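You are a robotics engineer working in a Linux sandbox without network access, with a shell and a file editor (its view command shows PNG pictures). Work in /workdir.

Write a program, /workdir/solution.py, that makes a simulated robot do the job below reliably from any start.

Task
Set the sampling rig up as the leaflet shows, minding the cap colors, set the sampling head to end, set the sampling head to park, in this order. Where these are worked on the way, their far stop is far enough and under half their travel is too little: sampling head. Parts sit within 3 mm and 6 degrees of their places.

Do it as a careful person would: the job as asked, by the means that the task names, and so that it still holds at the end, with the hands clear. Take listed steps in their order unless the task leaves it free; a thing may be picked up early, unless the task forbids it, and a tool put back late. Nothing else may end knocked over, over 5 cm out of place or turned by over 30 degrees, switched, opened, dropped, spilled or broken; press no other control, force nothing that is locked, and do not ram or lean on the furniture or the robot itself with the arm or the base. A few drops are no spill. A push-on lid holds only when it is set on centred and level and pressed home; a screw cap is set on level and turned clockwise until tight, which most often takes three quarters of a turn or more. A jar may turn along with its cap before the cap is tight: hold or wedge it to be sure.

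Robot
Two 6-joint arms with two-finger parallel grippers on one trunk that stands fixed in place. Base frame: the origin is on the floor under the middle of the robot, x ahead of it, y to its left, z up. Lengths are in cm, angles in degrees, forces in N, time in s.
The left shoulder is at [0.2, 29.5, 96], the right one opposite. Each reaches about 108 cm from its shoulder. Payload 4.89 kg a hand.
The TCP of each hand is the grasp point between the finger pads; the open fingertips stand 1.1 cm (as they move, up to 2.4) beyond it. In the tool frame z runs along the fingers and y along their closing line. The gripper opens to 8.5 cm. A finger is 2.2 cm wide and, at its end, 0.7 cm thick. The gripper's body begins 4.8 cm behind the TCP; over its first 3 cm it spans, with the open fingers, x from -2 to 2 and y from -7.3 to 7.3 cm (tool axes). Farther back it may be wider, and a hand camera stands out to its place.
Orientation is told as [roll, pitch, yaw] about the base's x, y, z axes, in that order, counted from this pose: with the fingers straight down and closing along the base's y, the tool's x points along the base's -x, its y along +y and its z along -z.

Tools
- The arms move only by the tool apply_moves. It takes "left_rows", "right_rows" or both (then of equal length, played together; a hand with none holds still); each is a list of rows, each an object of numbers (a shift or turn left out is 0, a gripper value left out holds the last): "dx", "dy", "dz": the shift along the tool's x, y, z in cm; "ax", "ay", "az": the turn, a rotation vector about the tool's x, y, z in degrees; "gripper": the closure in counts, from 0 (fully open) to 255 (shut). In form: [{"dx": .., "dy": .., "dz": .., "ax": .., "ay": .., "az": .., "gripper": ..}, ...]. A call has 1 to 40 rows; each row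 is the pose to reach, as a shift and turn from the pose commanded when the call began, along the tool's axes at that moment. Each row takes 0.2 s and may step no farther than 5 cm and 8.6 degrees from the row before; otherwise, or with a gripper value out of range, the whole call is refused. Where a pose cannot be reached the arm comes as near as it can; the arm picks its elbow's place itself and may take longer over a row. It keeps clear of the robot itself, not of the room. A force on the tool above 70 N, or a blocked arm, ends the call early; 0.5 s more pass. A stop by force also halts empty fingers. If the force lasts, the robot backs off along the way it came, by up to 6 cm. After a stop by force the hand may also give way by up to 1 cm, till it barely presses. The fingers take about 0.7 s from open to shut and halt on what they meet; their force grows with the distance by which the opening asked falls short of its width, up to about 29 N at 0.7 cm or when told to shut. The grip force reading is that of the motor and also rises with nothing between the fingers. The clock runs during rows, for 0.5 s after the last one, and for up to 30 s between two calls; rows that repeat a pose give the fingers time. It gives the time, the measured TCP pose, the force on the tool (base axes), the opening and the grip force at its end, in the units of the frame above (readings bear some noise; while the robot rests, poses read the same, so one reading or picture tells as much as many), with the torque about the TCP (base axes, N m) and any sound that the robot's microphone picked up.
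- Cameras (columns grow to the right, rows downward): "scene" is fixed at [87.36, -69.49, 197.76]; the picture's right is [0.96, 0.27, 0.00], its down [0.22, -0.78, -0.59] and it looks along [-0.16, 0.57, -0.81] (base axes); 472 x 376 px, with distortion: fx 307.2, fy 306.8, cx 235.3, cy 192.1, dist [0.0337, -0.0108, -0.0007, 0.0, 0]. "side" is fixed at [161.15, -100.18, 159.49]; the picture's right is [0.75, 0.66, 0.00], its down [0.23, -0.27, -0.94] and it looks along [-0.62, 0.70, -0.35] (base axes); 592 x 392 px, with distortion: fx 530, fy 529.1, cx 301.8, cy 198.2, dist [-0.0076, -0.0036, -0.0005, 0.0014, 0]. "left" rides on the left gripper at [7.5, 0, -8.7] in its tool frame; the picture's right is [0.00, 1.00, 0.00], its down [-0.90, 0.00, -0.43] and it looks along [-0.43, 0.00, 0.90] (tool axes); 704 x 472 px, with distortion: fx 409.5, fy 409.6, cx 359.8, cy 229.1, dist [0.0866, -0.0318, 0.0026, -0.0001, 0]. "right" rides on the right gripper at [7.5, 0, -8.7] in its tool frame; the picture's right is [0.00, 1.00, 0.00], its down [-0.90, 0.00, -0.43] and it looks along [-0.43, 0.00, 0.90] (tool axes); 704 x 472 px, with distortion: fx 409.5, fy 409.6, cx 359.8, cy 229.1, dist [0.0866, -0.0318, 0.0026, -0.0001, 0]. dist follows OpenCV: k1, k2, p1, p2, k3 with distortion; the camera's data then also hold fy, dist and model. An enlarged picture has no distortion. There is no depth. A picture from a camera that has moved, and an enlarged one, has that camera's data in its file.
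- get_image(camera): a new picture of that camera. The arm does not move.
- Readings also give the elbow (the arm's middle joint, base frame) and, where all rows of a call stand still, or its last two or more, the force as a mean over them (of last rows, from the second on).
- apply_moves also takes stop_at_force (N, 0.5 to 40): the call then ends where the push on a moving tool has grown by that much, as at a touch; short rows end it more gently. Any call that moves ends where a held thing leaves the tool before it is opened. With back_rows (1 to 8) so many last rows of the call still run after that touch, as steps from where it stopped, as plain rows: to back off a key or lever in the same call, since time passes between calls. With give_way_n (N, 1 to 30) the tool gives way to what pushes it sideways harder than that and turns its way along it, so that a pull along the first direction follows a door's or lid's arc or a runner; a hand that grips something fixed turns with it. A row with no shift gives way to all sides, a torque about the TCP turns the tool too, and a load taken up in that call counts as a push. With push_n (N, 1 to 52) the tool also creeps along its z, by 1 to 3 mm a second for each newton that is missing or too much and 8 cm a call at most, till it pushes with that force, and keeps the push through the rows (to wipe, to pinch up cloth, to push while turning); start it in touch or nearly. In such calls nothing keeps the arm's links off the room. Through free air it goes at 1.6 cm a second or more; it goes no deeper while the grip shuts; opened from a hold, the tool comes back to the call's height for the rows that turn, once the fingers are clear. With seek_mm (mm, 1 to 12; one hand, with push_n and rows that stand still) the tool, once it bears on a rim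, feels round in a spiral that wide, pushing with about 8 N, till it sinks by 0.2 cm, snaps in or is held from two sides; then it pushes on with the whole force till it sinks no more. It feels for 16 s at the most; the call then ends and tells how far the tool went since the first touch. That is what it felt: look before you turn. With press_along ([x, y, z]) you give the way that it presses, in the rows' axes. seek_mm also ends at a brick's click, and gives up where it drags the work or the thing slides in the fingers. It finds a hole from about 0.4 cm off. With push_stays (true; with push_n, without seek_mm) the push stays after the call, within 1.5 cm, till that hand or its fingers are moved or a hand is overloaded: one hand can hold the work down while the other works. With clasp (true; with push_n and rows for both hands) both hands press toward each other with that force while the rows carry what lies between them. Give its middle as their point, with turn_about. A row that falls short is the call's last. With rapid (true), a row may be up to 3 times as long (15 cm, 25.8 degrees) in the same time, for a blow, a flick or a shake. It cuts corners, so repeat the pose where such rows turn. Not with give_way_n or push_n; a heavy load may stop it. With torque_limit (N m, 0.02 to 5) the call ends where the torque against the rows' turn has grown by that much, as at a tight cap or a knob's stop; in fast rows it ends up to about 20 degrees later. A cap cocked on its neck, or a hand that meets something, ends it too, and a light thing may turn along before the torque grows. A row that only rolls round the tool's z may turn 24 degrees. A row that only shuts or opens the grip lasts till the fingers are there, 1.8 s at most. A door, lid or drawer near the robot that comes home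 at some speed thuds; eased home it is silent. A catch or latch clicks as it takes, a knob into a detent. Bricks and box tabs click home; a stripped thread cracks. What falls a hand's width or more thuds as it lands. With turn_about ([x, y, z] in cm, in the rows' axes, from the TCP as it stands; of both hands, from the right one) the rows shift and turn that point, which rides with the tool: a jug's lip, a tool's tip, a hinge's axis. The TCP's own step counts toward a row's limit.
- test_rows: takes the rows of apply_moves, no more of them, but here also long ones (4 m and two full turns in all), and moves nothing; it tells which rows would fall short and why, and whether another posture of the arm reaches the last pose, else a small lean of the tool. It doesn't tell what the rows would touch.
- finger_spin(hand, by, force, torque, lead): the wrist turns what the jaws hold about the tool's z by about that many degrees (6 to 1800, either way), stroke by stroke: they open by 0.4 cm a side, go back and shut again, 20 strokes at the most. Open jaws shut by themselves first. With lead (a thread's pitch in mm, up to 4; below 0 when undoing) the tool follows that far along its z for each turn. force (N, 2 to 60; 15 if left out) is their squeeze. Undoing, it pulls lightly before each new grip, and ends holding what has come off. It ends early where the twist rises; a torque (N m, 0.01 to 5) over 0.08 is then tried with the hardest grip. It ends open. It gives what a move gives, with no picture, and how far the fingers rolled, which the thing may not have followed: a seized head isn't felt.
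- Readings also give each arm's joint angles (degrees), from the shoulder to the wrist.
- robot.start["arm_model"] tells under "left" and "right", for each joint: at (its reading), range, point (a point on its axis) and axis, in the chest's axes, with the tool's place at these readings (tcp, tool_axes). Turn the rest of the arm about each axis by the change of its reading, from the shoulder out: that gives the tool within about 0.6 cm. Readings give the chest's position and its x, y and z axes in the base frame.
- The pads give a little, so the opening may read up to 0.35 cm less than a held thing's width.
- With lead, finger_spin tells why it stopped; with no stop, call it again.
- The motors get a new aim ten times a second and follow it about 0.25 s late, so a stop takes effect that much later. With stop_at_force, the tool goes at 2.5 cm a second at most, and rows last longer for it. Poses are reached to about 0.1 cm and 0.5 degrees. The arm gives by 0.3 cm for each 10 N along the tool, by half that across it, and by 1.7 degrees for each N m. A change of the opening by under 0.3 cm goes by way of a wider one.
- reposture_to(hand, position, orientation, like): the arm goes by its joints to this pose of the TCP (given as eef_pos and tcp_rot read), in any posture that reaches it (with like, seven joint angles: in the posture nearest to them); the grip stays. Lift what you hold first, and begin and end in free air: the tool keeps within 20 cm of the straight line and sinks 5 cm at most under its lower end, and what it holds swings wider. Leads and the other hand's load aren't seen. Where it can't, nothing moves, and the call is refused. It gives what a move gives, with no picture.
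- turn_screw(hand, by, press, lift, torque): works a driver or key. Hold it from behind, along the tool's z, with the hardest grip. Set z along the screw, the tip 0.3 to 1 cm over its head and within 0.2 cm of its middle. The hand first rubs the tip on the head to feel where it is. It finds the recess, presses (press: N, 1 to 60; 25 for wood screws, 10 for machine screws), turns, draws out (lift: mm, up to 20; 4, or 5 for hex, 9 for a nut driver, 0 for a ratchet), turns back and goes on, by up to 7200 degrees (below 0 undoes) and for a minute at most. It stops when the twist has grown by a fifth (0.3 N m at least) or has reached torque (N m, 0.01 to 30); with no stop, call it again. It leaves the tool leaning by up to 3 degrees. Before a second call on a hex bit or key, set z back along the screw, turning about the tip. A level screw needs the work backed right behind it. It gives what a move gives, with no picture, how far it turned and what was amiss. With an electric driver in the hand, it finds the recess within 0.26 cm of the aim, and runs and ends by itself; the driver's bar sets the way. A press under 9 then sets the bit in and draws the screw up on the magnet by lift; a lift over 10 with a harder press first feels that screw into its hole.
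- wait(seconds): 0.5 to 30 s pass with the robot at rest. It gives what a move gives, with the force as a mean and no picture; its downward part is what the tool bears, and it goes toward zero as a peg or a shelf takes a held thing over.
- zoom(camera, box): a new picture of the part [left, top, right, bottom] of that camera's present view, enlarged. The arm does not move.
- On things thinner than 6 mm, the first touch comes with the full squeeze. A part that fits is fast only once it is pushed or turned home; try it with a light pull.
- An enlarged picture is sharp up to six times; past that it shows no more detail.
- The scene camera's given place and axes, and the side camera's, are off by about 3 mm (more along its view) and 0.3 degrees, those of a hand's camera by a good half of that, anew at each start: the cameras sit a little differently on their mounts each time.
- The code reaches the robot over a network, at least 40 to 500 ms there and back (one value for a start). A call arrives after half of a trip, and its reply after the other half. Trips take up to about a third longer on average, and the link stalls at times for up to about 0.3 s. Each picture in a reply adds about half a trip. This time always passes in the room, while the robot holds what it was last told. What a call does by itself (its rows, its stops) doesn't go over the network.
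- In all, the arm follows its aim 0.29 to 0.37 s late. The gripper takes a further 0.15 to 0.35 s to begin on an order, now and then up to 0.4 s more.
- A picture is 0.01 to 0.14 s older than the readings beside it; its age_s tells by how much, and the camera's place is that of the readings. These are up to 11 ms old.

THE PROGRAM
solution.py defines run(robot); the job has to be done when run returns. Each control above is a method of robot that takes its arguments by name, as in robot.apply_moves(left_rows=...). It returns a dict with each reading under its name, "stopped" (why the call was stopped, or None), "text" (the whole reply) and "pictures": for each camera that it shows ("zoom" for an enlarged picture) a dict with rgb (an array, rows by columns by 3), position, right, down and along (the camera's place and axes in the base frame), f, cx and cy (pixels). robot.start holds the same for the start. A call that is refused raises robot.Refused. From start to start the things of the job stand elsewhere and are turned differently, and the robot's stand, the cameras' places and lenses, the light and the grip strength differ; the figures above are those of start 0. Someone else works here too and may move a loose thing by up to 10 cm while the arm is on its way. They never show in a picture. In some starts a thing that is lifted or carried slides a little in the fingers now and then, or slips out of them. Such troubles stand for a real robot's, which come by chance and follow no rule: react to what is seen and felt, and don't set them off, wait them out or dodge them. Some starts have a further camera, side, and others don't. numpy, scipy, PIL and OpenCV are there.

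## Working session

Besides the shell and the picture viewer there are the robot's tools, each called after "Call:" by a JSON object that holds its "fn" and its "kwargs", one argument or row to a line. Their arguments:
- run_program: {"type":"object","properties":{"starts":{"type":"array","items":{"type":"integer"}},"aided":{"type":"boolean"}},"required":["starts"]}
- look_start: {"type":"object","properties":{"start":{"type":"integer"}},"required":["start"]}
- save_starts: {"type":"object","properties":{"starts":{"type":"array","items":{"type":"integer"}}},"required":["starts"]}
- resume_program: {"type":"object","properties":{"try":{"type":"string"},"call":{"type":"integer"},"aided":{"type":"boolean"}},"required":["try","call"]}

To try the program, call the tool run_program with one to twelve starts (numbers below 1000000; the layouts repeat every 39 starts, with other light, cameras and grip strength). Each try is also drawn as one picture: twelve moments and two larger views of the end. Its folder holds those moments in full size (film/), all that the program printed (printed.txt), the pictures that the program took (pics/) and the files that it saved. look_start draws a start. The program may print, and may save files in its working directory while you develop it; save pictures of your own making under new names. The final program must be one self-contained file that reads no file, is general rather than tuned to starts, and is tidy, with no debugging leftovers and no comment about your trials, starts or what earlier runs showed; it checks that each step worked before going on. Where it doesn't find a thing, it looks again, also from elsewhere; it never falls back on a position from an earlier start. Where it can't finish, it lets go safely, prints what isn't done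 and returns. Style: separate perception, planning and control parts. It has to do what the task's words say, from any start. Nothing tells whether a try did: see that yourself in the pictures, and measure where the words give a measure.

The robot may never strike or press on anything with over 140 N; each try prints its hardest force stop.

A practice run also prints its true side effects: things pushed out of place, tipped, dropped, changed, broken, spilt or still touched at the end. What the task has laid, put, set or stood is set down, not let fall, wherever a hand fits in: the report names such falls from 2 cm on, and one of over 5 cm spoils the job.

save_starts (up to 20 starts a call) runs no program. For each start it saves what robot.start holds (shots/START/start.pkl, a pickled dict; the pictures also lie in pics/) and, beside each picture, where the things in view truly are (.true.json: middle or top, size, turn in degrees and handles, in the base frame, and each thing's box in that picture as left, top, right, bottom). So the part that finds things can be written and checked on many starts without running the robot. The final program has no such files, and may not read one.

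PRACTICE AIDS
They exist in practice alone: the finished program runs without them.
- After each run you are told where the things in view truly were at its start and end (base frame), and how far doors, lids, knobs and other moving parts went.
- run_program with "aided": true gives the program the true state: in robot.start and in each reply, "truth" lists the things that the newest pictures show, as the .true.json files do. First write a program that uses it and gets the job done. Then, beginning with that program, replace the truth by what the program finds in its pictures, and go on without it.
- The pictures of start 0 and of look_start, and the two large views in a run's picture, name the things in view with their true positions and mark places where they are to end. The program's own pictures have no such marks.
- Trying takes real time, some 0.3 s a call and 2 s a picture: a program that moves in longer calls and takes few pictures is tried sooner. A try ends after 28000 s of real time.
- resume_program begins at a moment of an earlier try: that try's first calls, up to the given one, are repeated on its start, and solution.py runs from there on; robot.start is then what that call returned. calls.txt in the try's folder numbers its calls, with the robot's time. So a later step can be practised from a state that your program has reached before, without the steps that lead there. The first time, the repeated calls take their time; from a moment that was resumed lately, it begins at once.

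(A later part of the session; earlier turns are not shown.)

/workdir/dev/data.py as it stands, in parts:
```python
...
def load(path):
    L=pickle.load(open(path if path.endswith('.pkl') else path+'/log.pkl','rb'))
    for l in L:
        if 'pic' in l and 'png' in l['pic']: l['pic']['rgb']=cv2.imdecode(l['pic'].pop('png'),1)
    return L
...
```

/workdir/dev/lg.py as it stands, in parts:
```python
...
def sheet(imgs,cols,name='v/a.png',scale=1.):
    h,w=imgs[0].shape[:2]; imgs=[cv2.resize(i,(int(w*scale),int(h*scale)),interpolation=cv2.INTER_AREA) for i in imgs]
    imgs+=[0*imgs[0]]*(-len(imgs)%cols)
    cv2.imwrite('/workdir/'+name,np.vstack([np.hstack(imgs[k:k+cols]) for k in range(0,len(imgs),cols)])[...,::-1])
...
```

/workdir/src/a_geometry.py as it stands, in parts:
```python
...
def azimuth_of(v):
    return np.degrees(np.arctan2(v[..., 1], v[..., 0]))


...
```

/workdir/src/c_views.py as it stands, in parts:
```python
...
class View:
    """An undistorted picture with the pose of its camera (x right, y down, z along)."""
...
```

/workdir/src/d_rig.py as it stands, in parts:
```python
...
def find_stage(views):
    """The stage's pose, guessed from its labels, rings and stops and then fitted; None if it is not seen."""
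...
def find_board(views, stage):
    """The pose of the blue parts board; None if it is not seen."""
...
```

Call:
{"fn": "run_program", "kwargs": {
  "starts": [1170,1171,1173,1175,1176,1177,1178,1181,1182,1184,1185,1186]
}}

```text
start 1170: the program ran to its end; ended at 1052 s after 404 calls; force stops 0; side effects: none; picture: runs/023_start1170/film.png
truly, at the start (base frame, cm): sampling rig stage middle [74.5, 7.5, 99.4], turned -90.0 degrees; five-well block middle [65.7, -26.7, 92.6], turned -90.0 degrees; green-capped screening vial middle [83.6, -49.3, 93.0], turned -48.0 degrees; white-capped screening vial middle [63.8, -45.6, 93.0], turned -13.0 degrees; yellow-capped screening vial middle [75.3, -37.9, 93.6], turned -7.0 degrees; red-capped screening vial middle [74.3, -19.0, 93.6], turned 90.0 degrees; blue-capped screening vial middle [69.1, -39.5, 93.6], turned -23.0 degrees; black-capped rinse vial middle [68.8, -44.4, 93.8], turned 79.0 degrees; black-capped rinse vial middle [76.5, -45.4, 93.8], turned 158.0 degrees; cream wash cup middle [85.4, -32.7, 92.8], turned -136.0 degrees; orange waste cup middle [83.6, -23.7, 93.1], turned 39.0 degrees; sampling syringe middle [79.1, -38.3, 97.8], turned -90.0 degrees; sampling head middle [75.2, 23.7, 106.9], slid to 0.0 (shut 0.0, open 32.4)
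truly, at the end (base frame, cm): sampling rig stage middle [74.5, 7.5, 99.4], turned -90.0 degrees; five-well block middle [70.5, -4.3, 93.4], turned -90.0 degrees; green-capped screening vial middle [70.5, -7.1, 95.0], turned 12.0 degrees; white-capped screening vial middle [70.5, -4.2, 95.0], turned 47.0 degrees; yellow-capped screening vial middle [70.5, -10.1, 95.0], turned -76.0 degrees; red-capped screening vial middle [70.5, -1.3, 95.0], turned 149.0 degrees; blue-capped screening vial middle [70.6, 1.5, 95.0], turned -24.0 degrees; black-capped rinse vial middle [75.7, 20.9, 108.8], turned 39.0 degrees; black-capped rinse vial middle [75.7, 26.5, 108.8], turned 148.0 degrees; cream wash cup middle [70.5, 12.5, 94.2], turned -96.0 degrees; orange waste cup middle [70.5, 7.7, 94.2], turned -73.0 degrees; sampling syringe middle [70.5, 23.7, 104.7], turned -161.0 degrees; sampling head middle [75.2, 23.7, 106.9], slid to -0.0 (shut 0.0, open 32.4)
truly, parts that move: sampling head slides from 0 (shut) to 324 (open) mm: 0 at the start, 0 to 324 on the way, -0 at the end; hotplate power switch turns from -12 (shut) to 12 (open) degrees: 12 at the start, 12 to 12 on the way, 12 at the end; stir knob turns from 0 (shut) to 270 (open) degrees: 0 at the start, 0 to 0 on the way, 0 at the end
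Done: the rig is set up, and its head has been at END and is back at PARK.

start 1171: the program ran to its end; ended at 916 s after 341 calls; force stops 0; side effects: none; picture: runs/023_start1171/film.png
truly, at the start (base frame, cm): sampling rig stage middle [64.5, 17.5, 99.4], turned -90.0 degrees; five-well block middle [54.0, -15.6, 92.6], turned -68.0 degrees; green-capped screening vial middle [66.1, -9.1, 93.6], turned 75.0 degrees; white-capped screening vial middle [56.6, -34.0, 93.0], turned -180.0 degrees; yellow-capped screening vial middle [65.1, -16.1, 93.6], turned 150.0 degrees; red-capped screening vial middle [74.8, -25.6, 93.0], turned -19.0 degrees; blue-capped screening vial middle [51.5, 6.0, 93.0], turned 125.0 degrees; black-capped rinse vial middle [75.7, -15.7, 92.1], turned 91.0 degrees; black-capped rinse vial middle [60.9, -35.8, 93.8], turned -177.0 degrees; cream wash cup middle [52.6, -38.8, 92.8], turned -174.0 degrees; orange waste cup middle [72.7, -37.2, 92.8], turned 103.0 degrees; sampling syringe middle [69.1, -28.3, 97.8], turned -90.0 degrees; sampling head middle [65.2, 33.7, 106.9], slid to 0.0 (shut 0.0, open 32.4)
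truly, at the end (base frame, cm): sampling rig stage middle [64.5, 17.5, 99.4], turned -90.0 degrees; five-well block middle [60.5, 5.7, 93.4], turned -90.0 degrees; green-capped screening vial middle [60.4, 2.8, 95.0], turned 134.0 degrees; white-capped screening vial middle [60.4, 5.7, 95.0], turned -120.0 degrees; yellow-capped screening vial middle [60.5, -0.1, 95.0], turned -150.0 degrees; red-capped screening vial middle [60.5, 8.6, 95.0], turned 41.0 degrees; blue-capped screening vial middle [60.5, 11.5, 95.0], turned 125.0 degrees; black-capped rinse vial middle [65.7, 36.5, 108.8], turned 70.0 degrees; black-capped rinse vial middle [65.7, 30.9, 108.8], turned 153.0 degrees; cream wash cup middle [60.6, 22.5, 94.2], turned 35.0 degrees; orange waste cup middle [60.5, 17.6, 94.2], turned 153.0 degrees; sampling syringe middle [60.5, 33.7, 104.7], turned 10.0 degrees; sampling head middle [65.2, 33.7, 106.9], slid to 0.0 (shut 0.0, open 32.4)
truly, parts that move: sampling head slides from 0 (shut) to 324 (open) mm: 0 at the start, 0 to 324 on the way, 0 at the end; stir knob turns from 0 (shut) to 270 (open) degrees: 0 at the start, 0 to 0 on the way, 0 at the end; hotplate power switch turns from -12 (shut) to 12 (open) degrees: 12 at the start, 12 to 12 on the way, 12 at the end
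Done: the rig is set up, and its head has been at END and is back at PARK.

start 1173: the program ran to its end; ended at 952 s after 366 calls; force stops 0; side effects: none; picture: runs/023_start1173/film.png
truly, at the start (base frame, cm): sampling rig stage middle [74.5, 7.5, 99.4], turned -90.0 degrees; five-well block middle [65.7, -26.7, 92.6], turned -90.0 degrees; green-capped screening vial middle [84.7, -18.2, 93.0], turned 65.0 degrees; white-capped screening vial middle [72.4, -44.6, 93.0], turned 92.0 degrees; yellow-capped screening vial middle [74.7, -34.0, 93.6], turned 12.0 degrees; red-capped screening vial middle [84.4, -30.0, 93.0], turned 137.0 degrees; blue-capped screening vial middle [74.8, -28.7, 93.6], turned -69.0 degrees; black-capped rinse vial middle [66.0, -48.6, 93.8], turned -1.0 degrees; black-capped rinse vial middle [71.0, -39.2, 94.4], turned -23.0 degrees; cream wash cup middle [84.5, -22.8, 92.8], turned 33.0 degrees; orange waste cup middle [84.7, -35.8, 92.8], turned 113.0 degrees; sampling syringe middle [79.1, -38.3, 97.8], turned -90.0 degrees; sampling head middle [75.2, 23.7, 106.9], slid to 0.0 (shut 0.0, open 32.4)
truly, at the end (base frame, cm): sampling rig stage middle [74.5, 7.5, 99.4], turned -90.0 degrees; five-well block middle [70.5, -4.4, 93.4], turned 90.0 degrees; green-capped screening vial middle [70.5, -7.2, 95.0], turned -104.0 degrees; white-capped screening vial middle [70.4, -4.3, 95.0], turned 93.0 degrees; yellow-capped screening vial middle [70.5, -10.1, 95.0], turned 71.0 degrees; red-capped screening vial middle [70.5, -1.4, 95.0], turned -140.0 degrees; blue-capped screening vial middle [70.4, 1.5, 95.0], turned -69.0 degrees; black-capped rinse vial middle [75.7, 20.9, 108.8], turned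 6.0 degrees; black-capped rinse vial middle [75.7, 26.5, 108.8], turned -21.0 degrees; cream wash cup middle [70.5, 12.5, 94.2], turned 43.0 degrees; orange waste cup middle [70.6, 7.7, 94.2], turned 101.0 degrees; sampling syringe middle [70.5, 23.7, 104.7], turned 40.0 degrees; sampling head middle [75.2, 23.7, 106.9], slid to 0.0 (shut 0.0, open 32.4)
truly, parts that move: sampling head slides from 0 (shut) to 324 (open) mm: 0 at the start, 0 to 324 on the way, 0 at the end; stir knob turns from 0 (shut) to 270 (open) degrees: 0 at the start, 0 to 0 on the way, 0 at the end; hotplate power switch turns from -12 (shut) to 12 (open) degrees: 12 at the start, 12 to 12 on the way, 12 at the end
Trying again: the right arm was held up on its way (stopped in row 8 (right hand): the held thing left the tool; the commanded pose is now the measured one).
Done: the rig is set up, and its head has been at END and is back at PARK.

start 1175: the program ran to its end; ended at 988 s after 354 calls; force stops 0; side effects: none; picture: runs/023_start1175/film.png
truly, at the start (base frame, cm): sampling rig stage middle [69.5, 17.5, 99.4], turned -90.0 degrees; five-well block middle [60.7, -16.7, 92.6], turned -90.0 degrees; green-capped screening vial middle [78.5, -36.4, 93.0], turned -34.0 degrees; white-capped screening vial middle [69.0, -19.5, 93.6], turned -166.0 degrees; yellow-capped screening vial middle [77.4, -9.3, 93.6], turned -171.0 degrees; red-capped screening vial middle [67.3, -37.7, 93.0], turned 94.0 degrees; blue-capped screening vial middle [63.4, -26.9, 93.6], turned 73.0 degrees; black-capped rinse vial middle [69.9, -29.4, 94.4], turned -2.0 degrees; black-capped rinse vial middle [62.9, -37.4, 93.8], turned -47.0 degrees; cream wash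 cup middle [80.4, -16.7, 92.8], turned 112.0 degrees; orange waste cup middle [73.8, -36.7, 92.8], turned 26.0 degrees; sampling syringe middle [74.1, -28.3, 97.8], turned -90.0 degrees; sampling head middle [70.2, 33.7, 106.9], slid to 0.0 (shut 0.0, open 32.4)
truly, at the end (base frame, cm): sampling rig stage middle [69.5, 17.5, 99.4], turned -90.0 degrees; five-well block middle [65.5, 5.6, 93.4], turned -90.0 degrees; green-capped screening vial middle [65.5, 2.7, 95.0], turned 26.0 degrees; white-capped screening vial middle [65.5, 5.6, 95.0], turned -107.0 degrees; yellow-capped screening vial middle [65.5, -0.1, 95.0], turned 179.0 degrees; red-capped screening vial middle [65.5, 8.5, 95.0], turned 155.0 degrees; blue-capped screening vial middle [65.4, 11.5, 95.0], turned 73.0 degrees; black-capped rinse vial middle [70.7, 36.5, 108.8], turned -22.0 degrees; black-capped rinse vial middle [70.7, 30.9, 108.8], turned -76.0 degrees; cream wash cup middle [65.6, 22.5, 94.2], turned 22.0 degrees; orange waste cup middle [65.6, 17.7, 94.2], turned 24.0 degrees; sampling syringe middle [65.5, 33.7, 104.7], turned 11.0 degrees; sampling head middle [70.2, 33.7, 106.9], slid to 0.0 (shut 0.0, open 32.4)
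truly, parts that move: sampling head slides from 0 (shut) to 324 (open) mm: 0 at the start, 0 to 324 on the way, 0 at the end; stir knob turns from 0 (shut) to 270 (open) degrees: 0 at the start, 0 to 0 on the way, 0 at the end; hotplate power switch turns from -12 (shut) to 12 (open) degrees: 12 at the start, 12 to 12 on the way, 12 at the end
Trying again: things are not as they were measured.
Done: the rig is set up, and its head has been at END and is back at PARK.

start 1176: the program ran to its end; ended at 950 s after 346 calls; force stops 0; side effects: none; picture: runs/023_start1176/film.png
truly, at the start (base frame, cm): sampling rig stage middle [74.5, 17.5, 99.4], turned -90.0 degrees; five-well block middle [65.7, -16.7, 92.6], turned -90.0 degrees; green-capped screening vial middle [60.3, -3.5, 93.0], turned -80.0 degrees; white-capped screening vial middle [62.8, -28.7, 93.6], turned 151.0 degrees; yellow-capped screening vial middle [62.5, -38.9, 93.0], turned -24.0 degrees; red-capped screening vial middle [84.7, -24.5, 93.0], turned 166.0 degrees; blue-capped screening vial middle [73.1, -35.5, 93.0], turned 28.0 degrees; black-capped rinse vial middle [85.6, -15.3, 93.8], turned 138.0 degrees; black-capped rinse vial middle [75.0, -19.7, 94.4], turned -132.0 degrees; cream wash cup middle [70.4, -28.0, 93.4], turned -113.0 degrees; orange waste cup middle [85.5, -35.1, 93.0], turned 113.0 degrees; sampling syringe middle [79.1, -28.3, 97.8], turned -90.0 degrees; sampling head middle [75.2, 33.7, 106.9], slid to 0.0 (shut 0.0, open 32.4)
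truly, at the end (base frame, cm): sampling rig stage middle [74.5, 17.5, 99.4], turned -90.0 degrees; five-well block middle [70.5, 5.7, 93.4], turned -90.0 degrees; green-capped screening vial middle [70.5, 2.8, 95.0], turned -20.0 degrees; white-capped screening vial middle [70.5, 5.7, 95.0], turned -149.0 degrees; yellow-capped screening vial middle [70.5, -0.1, 95.0], turned 35.0 degrees; red-capped screening vial middle [70.5, 8.6, 95.0], turned -134.0 degrees; black-capped rinse vial middle [75.7, 36.5, 108.8], turned 108.0 degrees; black-capped rinse vial middle [75.7, 30.9, 108.8], turned 127.0 degrees; cream wash cup middle [70.6, 22.5, 94.2], turned 177.0 degrees; orange waste cup middle [70.5, 17.6, 94.2], turned -67.0 degrees; sampling syringe middle [70.5, 33.7, 104.7], turned -130.0 degrees; sampling head middle [75.2, 33.7, 106.9], slid to -0.0 (shut 0.0, open 32.4)
truly, parts that move: sampling head slides from 0 (shut) to 324 (open) mm: 0 at the start, 0 to 324 on the way, -0 at the end; stir knob turns from 0 (shut) to 270 (open) degrees: 0 at the start, 0 to 0 on the way, 0 at the end; heat knob turns from 0 (shut) to 270 (open) degrees: 0 at the start, 0 to 0 on the way, 0 at the end; hotplate power switch turns from -12 (shut) to 12 (open) degrees: 12 at the start, 12 to 12 on the way, 12 at the end
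Done: the rig is set up, and its head has been at END and is back at PARK.

start 1177: the program ran to its end; ended at 1042 s after 381 calls; force stops 0; side effects: none; picture: runs/023_start1177/film.png
truly, at the start (base frame, cm): sampling rig stage middle [73.0, 12.7, 99.4], turned -90.0 degrees; five-well block middle [65.7, -21.7, 92.6], turned -90.0 degrees; green-capped screening vial middle [69.1, -42.4, 93.0], turned -114.0 degrees; white-capped screening vial middle [83.5, -37.5, 93.0], turned 70.0 degrees; yellow-capped screening vial middle [74.3, -26.0, 93.6], turned -90.0 degrees; red-capped screening vial middle [85.1, -15.1, 91.4], turned 89.0 degrees; blue-capped screening vial middle [71.5, -11.0, 92.6], turned -155.0 degrees; black-capped rinse vial middle [83.9, -23.1, 93.8], turned -2.0 degrees; black-capped rinse vial middle [79.1, -21.1, 94.4], turned -90.0 degrees; cream wash cup middle [81.0, -43.4, 92.8], turned 138.0 degrees; orange waste cup middle [84.4, -30.1, 92.8], turned 26.0 degrees; sampling syringe middle [79.1, -33.3, 97.8], turned -90.0 degrees; sampling head middle [73.7, 28.9, 106.9], slid to 0.0 (shut 0.0, open 32.4)
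truly, at the end (base frame, cm): sampling rig stage middle [73.0, 12.7, 99.4], turned -90.0 degrees; five-well block middle [69.0, 0.8, 93.4], turned -90.0 degrees; green-capped screening vial middle [69.0, -2.1, 95.0], turned -54.0 degrees; white-capped screening vial middle [69.0, 0.8, 95.0], turned 131.0 degrees; yellow-capped screening vial middle [69.0, -5.0, 95.0], turned -30.0 degrees; red-capped screening vial middle [69.0, 3.7, 95.0], turned -15.0 degrees; blue-capped screening vial middle [69.0, 6.6, 95.0], turned 87.0 degrees; black-capped rinse vial middle [74.2, 31.7, 108.8], turned 69.0 degrees; black-capped rinse vial middle [74.3, 26.1, 108.8], turned -117.0 degrees; cream wash cup middle [69.1, 17.7, 94.2], turned -133.0 degrees; orange waste cup middle [69.1, 12.9, 94.2], turned 165.0 degrees; sampling syringe middle [69.0, 28.9, 104.7], turned -130.0 degrees; sampling head middle [73.7, 28.9, 106.9], slid to -0.0 (shut 0.0, open 32.4)
truly, parts that move: sampling head slides from 0 (shut) to 324 (open) mm: 0 at the start, 0 to 324 on the way, -0 at the end; stir knob turns from 0 (shut) to 270 (open) degrees: 0 at the start, 0 to 0 on the way, 0 at the end; hotplate power switch turns from -12 (shut) to 12 (open) degrees: 12 at the start, 12 to 12 on the way, 12 at the end
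Trying again: things are not as they were measured.
Done: the rig is set up, and its head has been at END and is back at PARK.

start 1178: the program ran to its end; ended at 1156 s after 380 calls; force stops 0; side effects: none; picture: runs/023_start1178/film.png
truly, at the start (base frame, cm): sampling rig stage middle [69.5, 2.5, 99.4], turned -90.0 degrees; five-well block middle [58.9, -31.0, 92.6], turned -69.0 degrees; green-capped screening vial middle [67.0, -52.8, 93.0], turned 75.0 degrees; white-capped screening vial middle [55.5, -16.0, 93.0], turned -64.0 degrees; yellow-capped screening vial middle [55.2, -11.2, 93.0], turned -163.0 degrees; red-capped screening vial middle [80.2, -42.2, 93.0], turned 89.0 degrees; blue-capped screening vial middle [79.8, -37.9, 91.4], turned -90.0 degrees; black-capped rinse vial middle [69.8, -36.0, 94.4], turned 93.0 degrees; black-capped rinse vial middle [79.8, -53.7, 93.8], turned -29.0 degrees; cream wash cup middle [73.9, -50.9, 92.8], turned -98.0 degrees; orange waste cup middle [66.5, -47.6, 93.1], turned -12.0 degrees; sampling syringe middle [74.1, -43.3, 97.8], turned -90.0 degrees; sampling head middle [70.2, 18.7, 106.9], slid to 0.0 (shut 0.0, open 32.4)
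truly, at the end (base frame, cm): sampling rig stage middle [69.5, 2.5, 99.4], turned -90.0 degrees; five-well block middle [65.5, -9.3, 93.4], turned -90.0 degrees; green-capped screening vial middle [65.5, -12.2, 95.0], turned 135.0 degrees; white-capped screening vial middle [65.4, -9.3, 95.0], turned -4.0 degrees; yellow-capped screening vial middle [65.5, -15.1, 95.0], turned -104.0 degrees; red-capped screening vial middle [65.5, -6.4, 95.0], turned 109.0 degrees; blue-capped screening vial middle [65.5, -3.5, 95.0], turned -52.0 degrees; black-capped rinse vial middle [70.7, 21.5, 108.8], turned -48.0 degrees; black-capped rinse vial middle [70.7, 15.9, 108.8], turned -39.0 degrees; cream wash cup middle [65.4, 7.5, 94.2], turned -89.0 degrees; orange waste cup middle [65.6, 2.7, 94.2], turned 127.0 degrees; sampling syringe middle [65.5, 18.7, 104.7], turned -51.0 degrees; sampling head middle [70.2, 18.7, 106.9], slid to -0.0 (shut 0.0, open 32.4)
truly, parts that move: sampling head slides from 0 (shut) to 324 (open) mm: 0 at the start, 0 to 324 on the way, -0 at the end; stir knob turns from 0 (shut) to 270 (open) degrees: 0 at the start, 0 to 0 on the way, 0 at the end; hotplate power switch turns from -12 (shut) to 12 (open) degrees: 12 at the start, 12 to 12 on the way, 12 at the end
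Done: the rig is set up, and its head has been at END and is back at PARK.

start 1181: the program ran to its end; ended at 933 s after 339 calls; force stops 0; side effects: none; picture: runs/023_start1181/film.png
truly, at the start (base frame, cm): sampling rig stage middle [74.5, 12.5, 99.4], turned -90.0 degrees; five-well block middle [65.7, -21.7, 92.6], turned -90.0 degrees; green-capped screening vial middle [61.5, -31.0, 93.0], turned -106.0 degrees; white-capped screening vial middle [85.2, -40.7, 93.0], turned -5.0 degrees; yellow-capped screening vial middle [74.9, -41.5, 93.0], turned 96.0 degrees; red-capped screening vial middle [79.5, -42.0, 93.0], turned 170.0 degrees; blue-capped screening vial middle [83.8, -31.9, 93.0], turned -86.0 degrees; black-capped rinse vial middle [85.4, -26.4, 93.8], turned -141.0 degrees; black-capped rinse vial middle [62.2, -38.6, 93.8], turned -54.0 degrees; cream wash cup middle [73.0, -32.9, 93.4], turned 23.0 degrees; orange waste cup middle [84.3, -36.1, 93.1], turned -59.0 degrees; sampling syringe middle [79.1, -33.3, 97.8], turned -90.0 degrees; sampling head middle [75.2, 28.7, 106.9], slid to 0.0 (shut 0.0, open 32.4)
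truly, at the end (base frame, cm): sampling rig stage middle [74.5, 12.5, 99.4], turned -90.0 degrees; five-well block middle [70.5, 0.6, 93.4], turned 90.0 degrees; green-capped screening vial middle [70.5, -2.3, 95.0], turned -44.0 degrees; white-capped screening vial middle [70.5, 0.7, 95.0], turned 5.0 degrees; yellow-capped screening vial middle [70.5, -5.2, 95.0], turned 156.0 degrees; red-capped screening vial middle [70.5, 3.6, 95.0], turned -150.0 degrees; blue-capped screening vial middle [70.5, 6.4, 95.0], turned -136.0 degrees; black-capped rinse vial middle [75.7, 31.5, 108.8], turned -131.0 degrees; black-capped rinse vial middle [75.7, 25.9, 108.8], turned -84.0 degrees; cream wash cup middle [70.5, 17.4, 94.2], turned 114.0 degrees; orange waste cup middle [70.5, 12.7, 94.2], turned 178.0 degrees; sampling syringe middle [70.5, 28.7, 104.7], turned 30.0 degrees; sampling head middle [75.2, 28.7, 106.9], slid to -0.0 (shut 0.0, open 32.4)
truly, parts that move: sampling head slides from 0 (shut) to 324 (open) mm: 0 at the start, 0 to 324 on the way, -0 at the end; stir knob turns from 0 (shut) to 270 (open) degrees: 0 at the start, 0 to 0 on the way, 0 at the end; hotplate power switch turns from -12 (shut) to 12 (open) degrees: 12 at the start, 12 to 12 on the way, 12 at the end
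Done: the rig is set up, and its head has been at END and is back at PARK.

start 1182: the program ran to its end; ended at 923 s after 346 calls; force stops 0; side effects: none; picture: runs/023_start1182/film.png
truly, at the start (base frame, cm): sampling rig stage middle [69.5, 17.5, 99.4], turned -90.0 degrees; five-well block middle [60.7, -16.7, 92.6], turned -90.0 degrees; green-capped screening vial middle [56.7, -29.0, 93.0], turned -57.0 degrees; white-capped screening vial middle [80.4, -9.3, 93.0], turned 148.0 degrees; yellow-capped screening vial middle [66.3, -30.0, 93.6], turned -111.0 degrees; red-capped screening vial middle [70.1, -32.1, 93.0], turned -50.0 degrees; blue-capped screening vial middle [80.0, -23.5, 93.0], turned -57.0 degrees; black-capped rinse vial middle [80.0, -18.2, 93.8], turned 56.0 degrees; black-capped rinse vial middle [74.6, -34.9, 93.8], turned -61.0 degrees; cream wash cup middle [67.5, -37.6, 92.8], turned 55.0 degrees; orange waste cup middle [58.7, -35.6, 92.8], turned 25.0 degrees; sampling syringe middle [74.1, -28.3, 97.8], turned -90.0 degrees; sampling head middle [70.2, 33.7, 106.9], slid to 0.0 (shut 0.0, open 32.4)
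truly, at the end (base frame, cm): sampling rig stage middle [69.5, 17.5, 99.4], turned -90.0 degrees; five-well block middle [65.5, 5.6, 93.4], turned -90.0 degrees; green-capped screening vial middle [65.5, 2.7, 95.0], turned 3.0 degrees; white-capped screening vial middle [65.5, 5.7, 95.0], turned -3.0 degrees; yellow-capped screening vial middle [65.5, -0.1, 95.0], turned -51.0 degrees; red-capped screening vial middle [65.6, 8.5, 95.0], turned 10.0 degrees; blue-capped screening vial middle [65.5, 11.5, 95.0], turned -127.0 degrees; black-capped rinse vial middle [70.7, 36.5, 108.8], turned 26.0 degrees; black-capped rinse vial middle [70.7, 30.9, 108.8], turned -11.0 degrees; cream wash cup middle [65.5, 22.5, 94.2], turned -95.0 degrees; orange waste cup middle [65.5, 17.7, 94.2], turned 7.0 degrees; sampling syringe middle [65.6, 33.7, 104.7], turned 9.0 degrees; sampling head middle [70.2, 33.7, 106.9], slid to -0.0 (shut 0.0, open 32.4)
truly, parts that move: sampling head slides from 0 (shut) to 324 (open) mm: 0 at the start, 0 to 324 on the way, -0 at the end; stir knob turns from 0 (shut) to 270 (open) degrees: 0 at the start, 0 to 0 on the way, 0 at the end; hotplate power switch turns from -12 (shut) to 12 (open) degrees: 12 at the start, 12 to 12 on the way, 12 at the end
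Done: the rig is set up, and its head has been at END and is back at PARK.

start 1184: the program ran to its end; ended at 68 s after 25 calls; force stops 0; side effects: none; picture: runs/023_start1184/film.png
truly, at the start (base frame, cm): sampling rig stage middle [71.0, 2.7, 99.4], turned 93.0 degrees; five-well block middle [60.7, -31.7, 92.6], turned -90.0 degrees; green-capped screening vial middle [60.2, -50.0, 93.0], turned 63.0 degrees; white-capped screening vial middle [57.3, -17.8, 93.0], turned 168.0 degrees; yellow-capped screening vial middle [66.9, -53.5, 93.0], turned -19.0 degrees; red-capped screening vial middle [79.9, -30.1, 93.0], turned -52.0 degrees; blue-capped screening vial middle [68.9, -36.3, 93.6], turned -68.0 degrees; black-capped rinse vial middle [70.1, -30.7, 94.4], turned -115.0 degrees; black-capped rinse vial middle [69.5, -24.3, 94.4], turned -150.0 degrees; cream wash cup middle [79.7, -39.5, 92.8], turned 134.0 degrees; orange waste cup middle [77.0, -51.8, 92.8], turned -107.0 degrees; sampling syringe middle [74.1, -43.3, 97.8], turned -90.0 degrees; sampling head middle [71.2, -13.5, 106.9], slid to 0.0 (shut 0.0, open 32.4)
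truly, at the end (base frame, cm): sampling rig stage middle [71.0, 2.7, 99.4], turned 93.0 degrees; five-well block middle [60.7, -31.7, 92.6], turned -90.0 degrees; green-capped screening vial middle [60.2, -50.0, 93.0], turned 63.0 degrees; white-capped screening vial middle [57.3, -17.8, 93.0], turned 168.0 degrees; yellow-capped screening vial middle [66.9, -53.5, 93.0], turned -19.0 degrees; red-capped screening vial middle [79.9, -30.1, 93.0], turned -52.0 degrees; blue-capped screening vial middle [68.9, -36.3, 93.6], turned -68.0 degrees; black-capped rinse vial middle [70.1, -30.7, 94.4], turned -115.0 degrees; black-capped rinse vial middle [69.5, -24.3, 94.4], turned -150.0 degrees; cream wash cup middle [79.7, -39.5, 92.8], turned 134.0 degrees; orange waste cup middle [77.0, -51.8, 92.8], turned -107.0 degrees; sampling syringe middle [74.1, -43.3, 97.8], turned -90.0 degrees; sampling head middle [71.2, -13.5, 106.9], slid to 0.0 (shut 0.0, open 32.4)
truly, parts that move: sampling head slides from 0 (shut) to 324 (open) mm: 0 at the start, 0 to 0 on the way, 0 at the end
Stopped: the stage and the parts board were not found. Not done: set the sampling rig up; set the head to END; set the head to PARK.

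start 1185: the program ran to its end; ended at 1039 s after 347 calls; force stops 0; side effects: none; picture: runs/023_start1185/film.png
truly, at the start (base frame, cm): sampling rig stage middle [74.5, 2.5, 99.4], turned -90.0 degrees; five-well block middle [65.7, -31.7, 92.6], turned -90.0 degrees; green-capped screening vial middle [59.8, -41.9, 93.0], turned -157.0 degrees; white-capped screening vial middle [66.6, -51.2, 93.0], turned -105.0 degrees; yellow-capped screening vial middle [61.8, -7.8, 93.0], turned -81.0 degrees; red-capped screening vial middle [85.5, -28.9, 93.0], turned -150.0 degrees; blue-capped screening vial middle [74.1, -33.5, 93.6], turned 114.0 degrees; black-capped rinse vial middle [72.7, -43.3, 94.4], turned -76.0 degrees; black-capped rinse vial middle [83.9, -44.9, 93.8], turned -12.0 degrees; cream wash cup middle [74.8, -52.4, 92.8], turned -2.0 degrees; orange waste cup middle [80.0, -50.8, 92.8], turned 71.0 degrees; sampling syringe middle [79.1, -43.3, 97.8], turned -90.0 degrees; sampling head middle [75.2, 18.7, 106.9], slid to 0.0 (shut 0.0, open 32.4)
truly, at the end (base frame, cm): sampling rig stage middle [74.5, 2.5, 99.4], turned -90.0 degrees; five-well block middle [70.5, -9.4, 93.4], turned 90.0 degrees; green-capped screening vial middle [70.5, -12.2, 95.0], turned -97.0 degrees; white-capped screening vial middle [70.4, -9.4, 95.0], turned -45.0 degrees; yellow-capped screening vial middle [70.5, -15.1, 95.0], turned -20.0 degrees; red-capped screening vial middle [70.4, -6.5, 95.0], turned -90.0 degrees; blue-capped screening vial middle [70.4, -3.5, 95.0], turned 113.0 degrees; black-capped rinse vial middle [75.7, 21.5, 108.8], turned 14.0 degrees; black-capped rinse vial middle [75.7, 15.9, 108.8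], turned -52.0 degrees; cream wash cup middle [70.5, 7.5, 94.2], turned 38.0 degrees; orange waste cup middle [70.5, 2.6, 94.2], turned 80.0 degrees; sampling syringe middle [70.5, 18.7, 104.7], turned -30.0 degrees; sampling head middle [75.2, 18.7, 106.9], slid to 0.0 (shut 0.0, open 32.4)
truly, parts that move: sampling head slides from 0 (shut) to 324 (open) mm: 0 at the start, 0 to 324 on the way, 0 at the end; stir knob turns from 0 (shut) to 270 (open) degrees: 0 at the start, 0 to 0 on the way, 0 at the end; hotplate power switch turns from -12 (shut) to 12 (open) degrees: 12 at the start, 12 to 12 on the way, 12 at the end
Done: the rig is set up, and its head has been at END and is back at PARK.

start 1186: the program ran to its end; ended at 870 s after 337 calls; force stops 0; side effects: none; picture: runs/023_start1186/film.png
truly, at the start (base frame, cm): sampling rig stage middle [64.5, 17.5, 99.4], turned -90.0 degrees; five-well block middle [55.7, -16.7, 92.6], turned -90.0 degrees; green-capped screening vial middle [63.0, -32.8, 93.0], turned 74.0 degrees; white-capped screening vial middle [67.4, -39.6, 93.0], turned 180.0 degrees; yellow-capped screening vial middle [73.3, -36.5, 93.0], turned 139.0 degrees; red-capped screening vial middle [60.2, -36.8, 93.0], turned 29.0 degrees; blue-capped screening vial middle [75.5, -23.9, 93.0], turned -8.0 degrees; black-capped rinse vial middle [69.1, -11.1, 94.4], turned -90.0 degrees; black-capped rinse vial middle [54.1, -35.0, 93.8], turned 19.0 degrees; cream wash cup middle [75.2, -28.7, 92.8], turned 3.0 degrees; orange waste cup middle [75.3, -9.7, 92.8], turned -173.0 degrees; sampling syringe middle [69.1, -28.3, 97.8], turned -90.0 degrees; sampling head middle [65.2, 33.7, 106.9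], slid to 0.0 (shut 0.0, open 32.4)
truly, at the end (base frame, cm): sampling rig stage middle [64.5, 17.5, 99.4], turned -90.0 degrees; five-well block middle [60.5, 5.7, 93.4], turned -90.0 degrees; green-capped screening vial middle [60.5, 2.8, 95.0], turned 134.0 degrees; white-capped screening vial middle [60.5, 5.7, 95.0], turned -120.0 degrees; yellow-capped screening vial middle [60.5, -0.1, 95.0], turned -161.0 degrees; red-capped screening vial middle [60.4, 8.6, 95.0], turned 90.0 degrees; blue-capped screening vial middle [60.5, 11.5, 95.0], turned -8.0 degrees; black-capped rinse vial middle [65.8, 36.5, 108.8], turned -100.0 degrees; black-capped rinse vial middle [65.7, 30.9, 108.8], turned 119.0 degrees; cream wash cup middle [60.5, 22.5, 94.2], turned -97.0 degrees; orange waste cup middle [60.5, 17.6, 94.2], turned 107.0 degrees; sampling syringe middle [60.5, 33.7, 104.7], turned 20.0 degrees; sampling head middle [65.2, 33.7, 106.9], slid to -0.0 (shut 0.0, open 32.4)
truly, parts that move: sampling head slides from 0 (shut) to 324 (open) mm: 0 at the start, 0 to 324 on the way, -0 at the end; stir knob turns from 0 (shut) to 270 (open) degrees: 0 at the start, 0 to 0 on the way, 0 at the end; hotplate power switch turns from -12 (shut) to 12 (open) degrees: 12 at the start, 12 to 12 on the way, 12 at the end
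Done: the rig is set up, and its head has been at END and is back at PARK.
```

```bash
cd /workdir; ls runs/023_start1184 runs/023_start1184/pics | head -50; for n in 53 92 131 46 85; do for r in runs/*_start$n; do echo $r $(grep -m1 calibrate $r/notes.txt 2>/dev/null); done; done
```

```text
runs/023_start1184:
calls.txt
film
film.png
pics
printed.txt
solution.py

runs/023_start1184/pics:
000_left.json
000_left.png
000_right.json
000_right.png
000_scene.json
000_scene.png
000_side.json
000_side.png
006_left.json
006_left.png
008_left.json
008_left.png
012_right.json
012_right.png
015_right.json
015_right.png
017_right.json
017_right.png
020_right.json
020_right.png
023_right.json
023_right.png
027_left.json
027_left.png
029_left.json
029_left.png
032_left.json
032_left.png
runs/008_start53
runs/019_start92 [46 126s] calibrate [71. 2.68 92.11] -176.96 ['left', 'right']
runs/021_start131 [33 91s] calibrate [70.97 2.76 92.04] -177.13 ['left', 'right']
runs/007_start46
runs/018_start85 [32 84s] calibrate [72.98 12.7 92.15] -0.04 ['left', 'right']
```

View /workdir/runs/023_start1184/film.png

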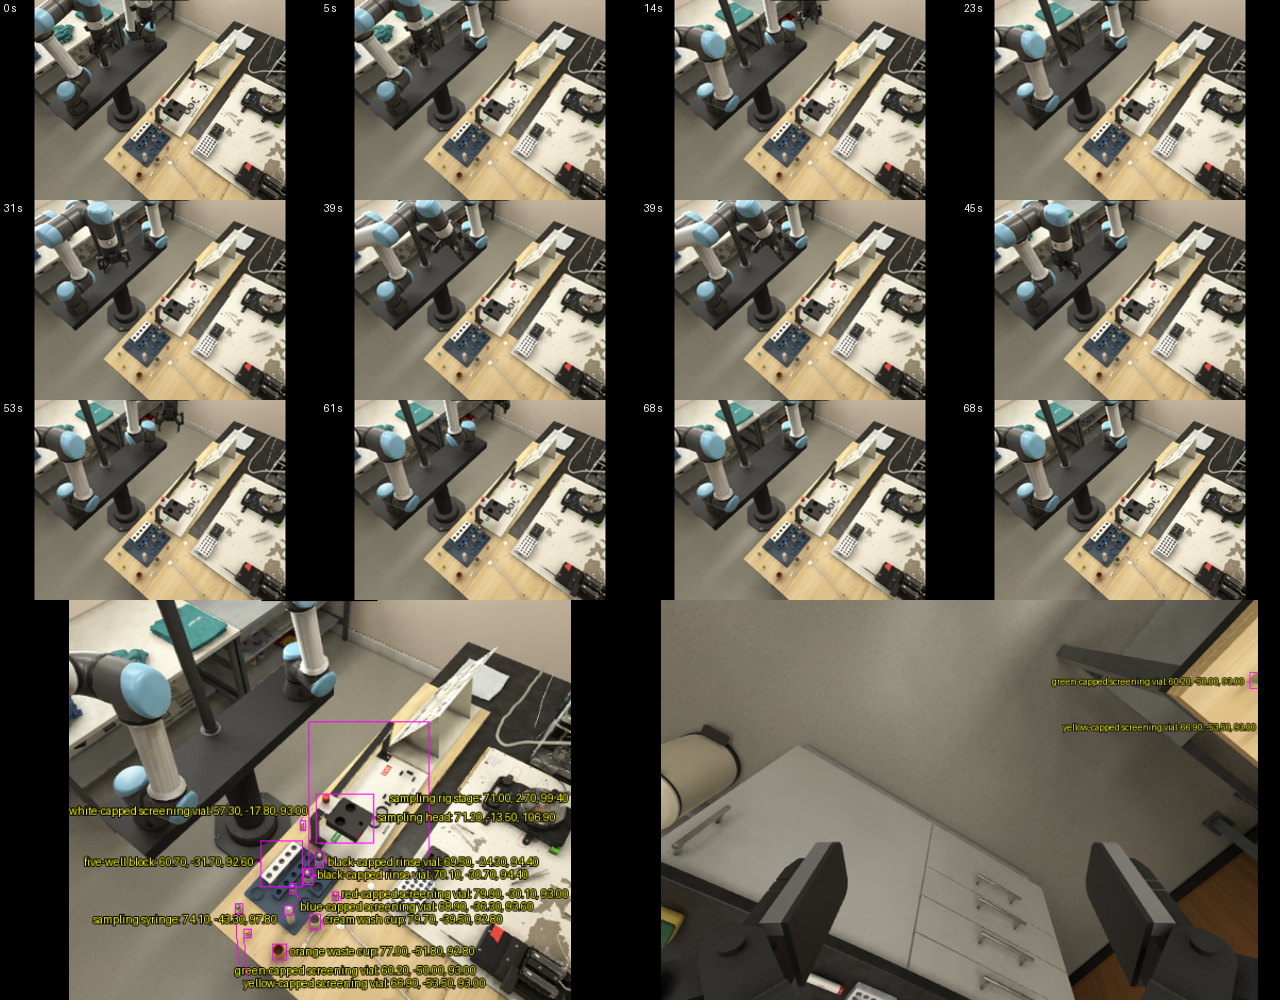

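```bash
cd /workdir; cat runs/023_start1184/pics/006_left.json; cat runs/023_start1184/calls.txt | cut -c1-100 | head -30; cat > dev/r1.py <<E
from lg import *
import json
def saved(run,cams=('left','right'),lo=1,hi=999):
    out=[]
    for f in sorted(glob.glob(f'/workdir/runs/{run}/pics/*.json')):
        n,cam=os.path.basename(f)[:-5].split('_')[:2]
        if cam in cams and lo<=int(n)<=hi:
            p=json.load(open(f)); p['rgb']=cv2.imread(f[:-4]+'png')[...,::-1]; out.append(View(p,cam))
    return out
if __name__=='__main__':
    V=saved('023_start1184'); sheet([v.rgb for v in V],4,scale=.55)
    for k in (4,10):
        s=find_stage(V[:k]); print(k,s is not None and (s[:3,3],azimuth_of(s[:3,0])))
        if s is not None: print(find_board(V[:k],s))
E
python3 dev/r1.py
```

```text
{"position": [38.04, 18.05, 141.8], "right": [0.3291, 0.9443, -0.0033], "down": [0.7773, -0.269, 0.5687], "along": [0.5361, -0.1897, -0.8225], "f": 409.5, "cx": 359.8, "cy": 229.1, "fy": 409.6, "dist": [0.0866, -0.0318, 0.0026, -0.0001, 0], "model": "radial", "age_s": 0.041}1 5.1 s apply_moves
2 9.3 s apply_moves
3 13.9 s apply_moves
4 14.0 s get_image
5 18.2 s apply_moves
6 18.3 s get_image
7 22.4 s apply_moves
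8 27.0 s apply_moves
9 27.2 s get_image
10 30.7 s apply_moves
11 30.9 s get_image
12 35.2 s apply_moves
13 35.4 s get_image
14 38.5 s apply_moves
15 38.7 s get_image
16 44.4 s apply_moves
17 44.6 s get_image
18 48.5 s apply_moves
19 53.4 s apply_moves
20 53.5 s get_image
21 57.4 s apply_moves
22 57.6 s get_image
23 61.1 s apply_moves
24 61.3 s get_image
25 68.4 s apply_moves
4 False
10 False
```

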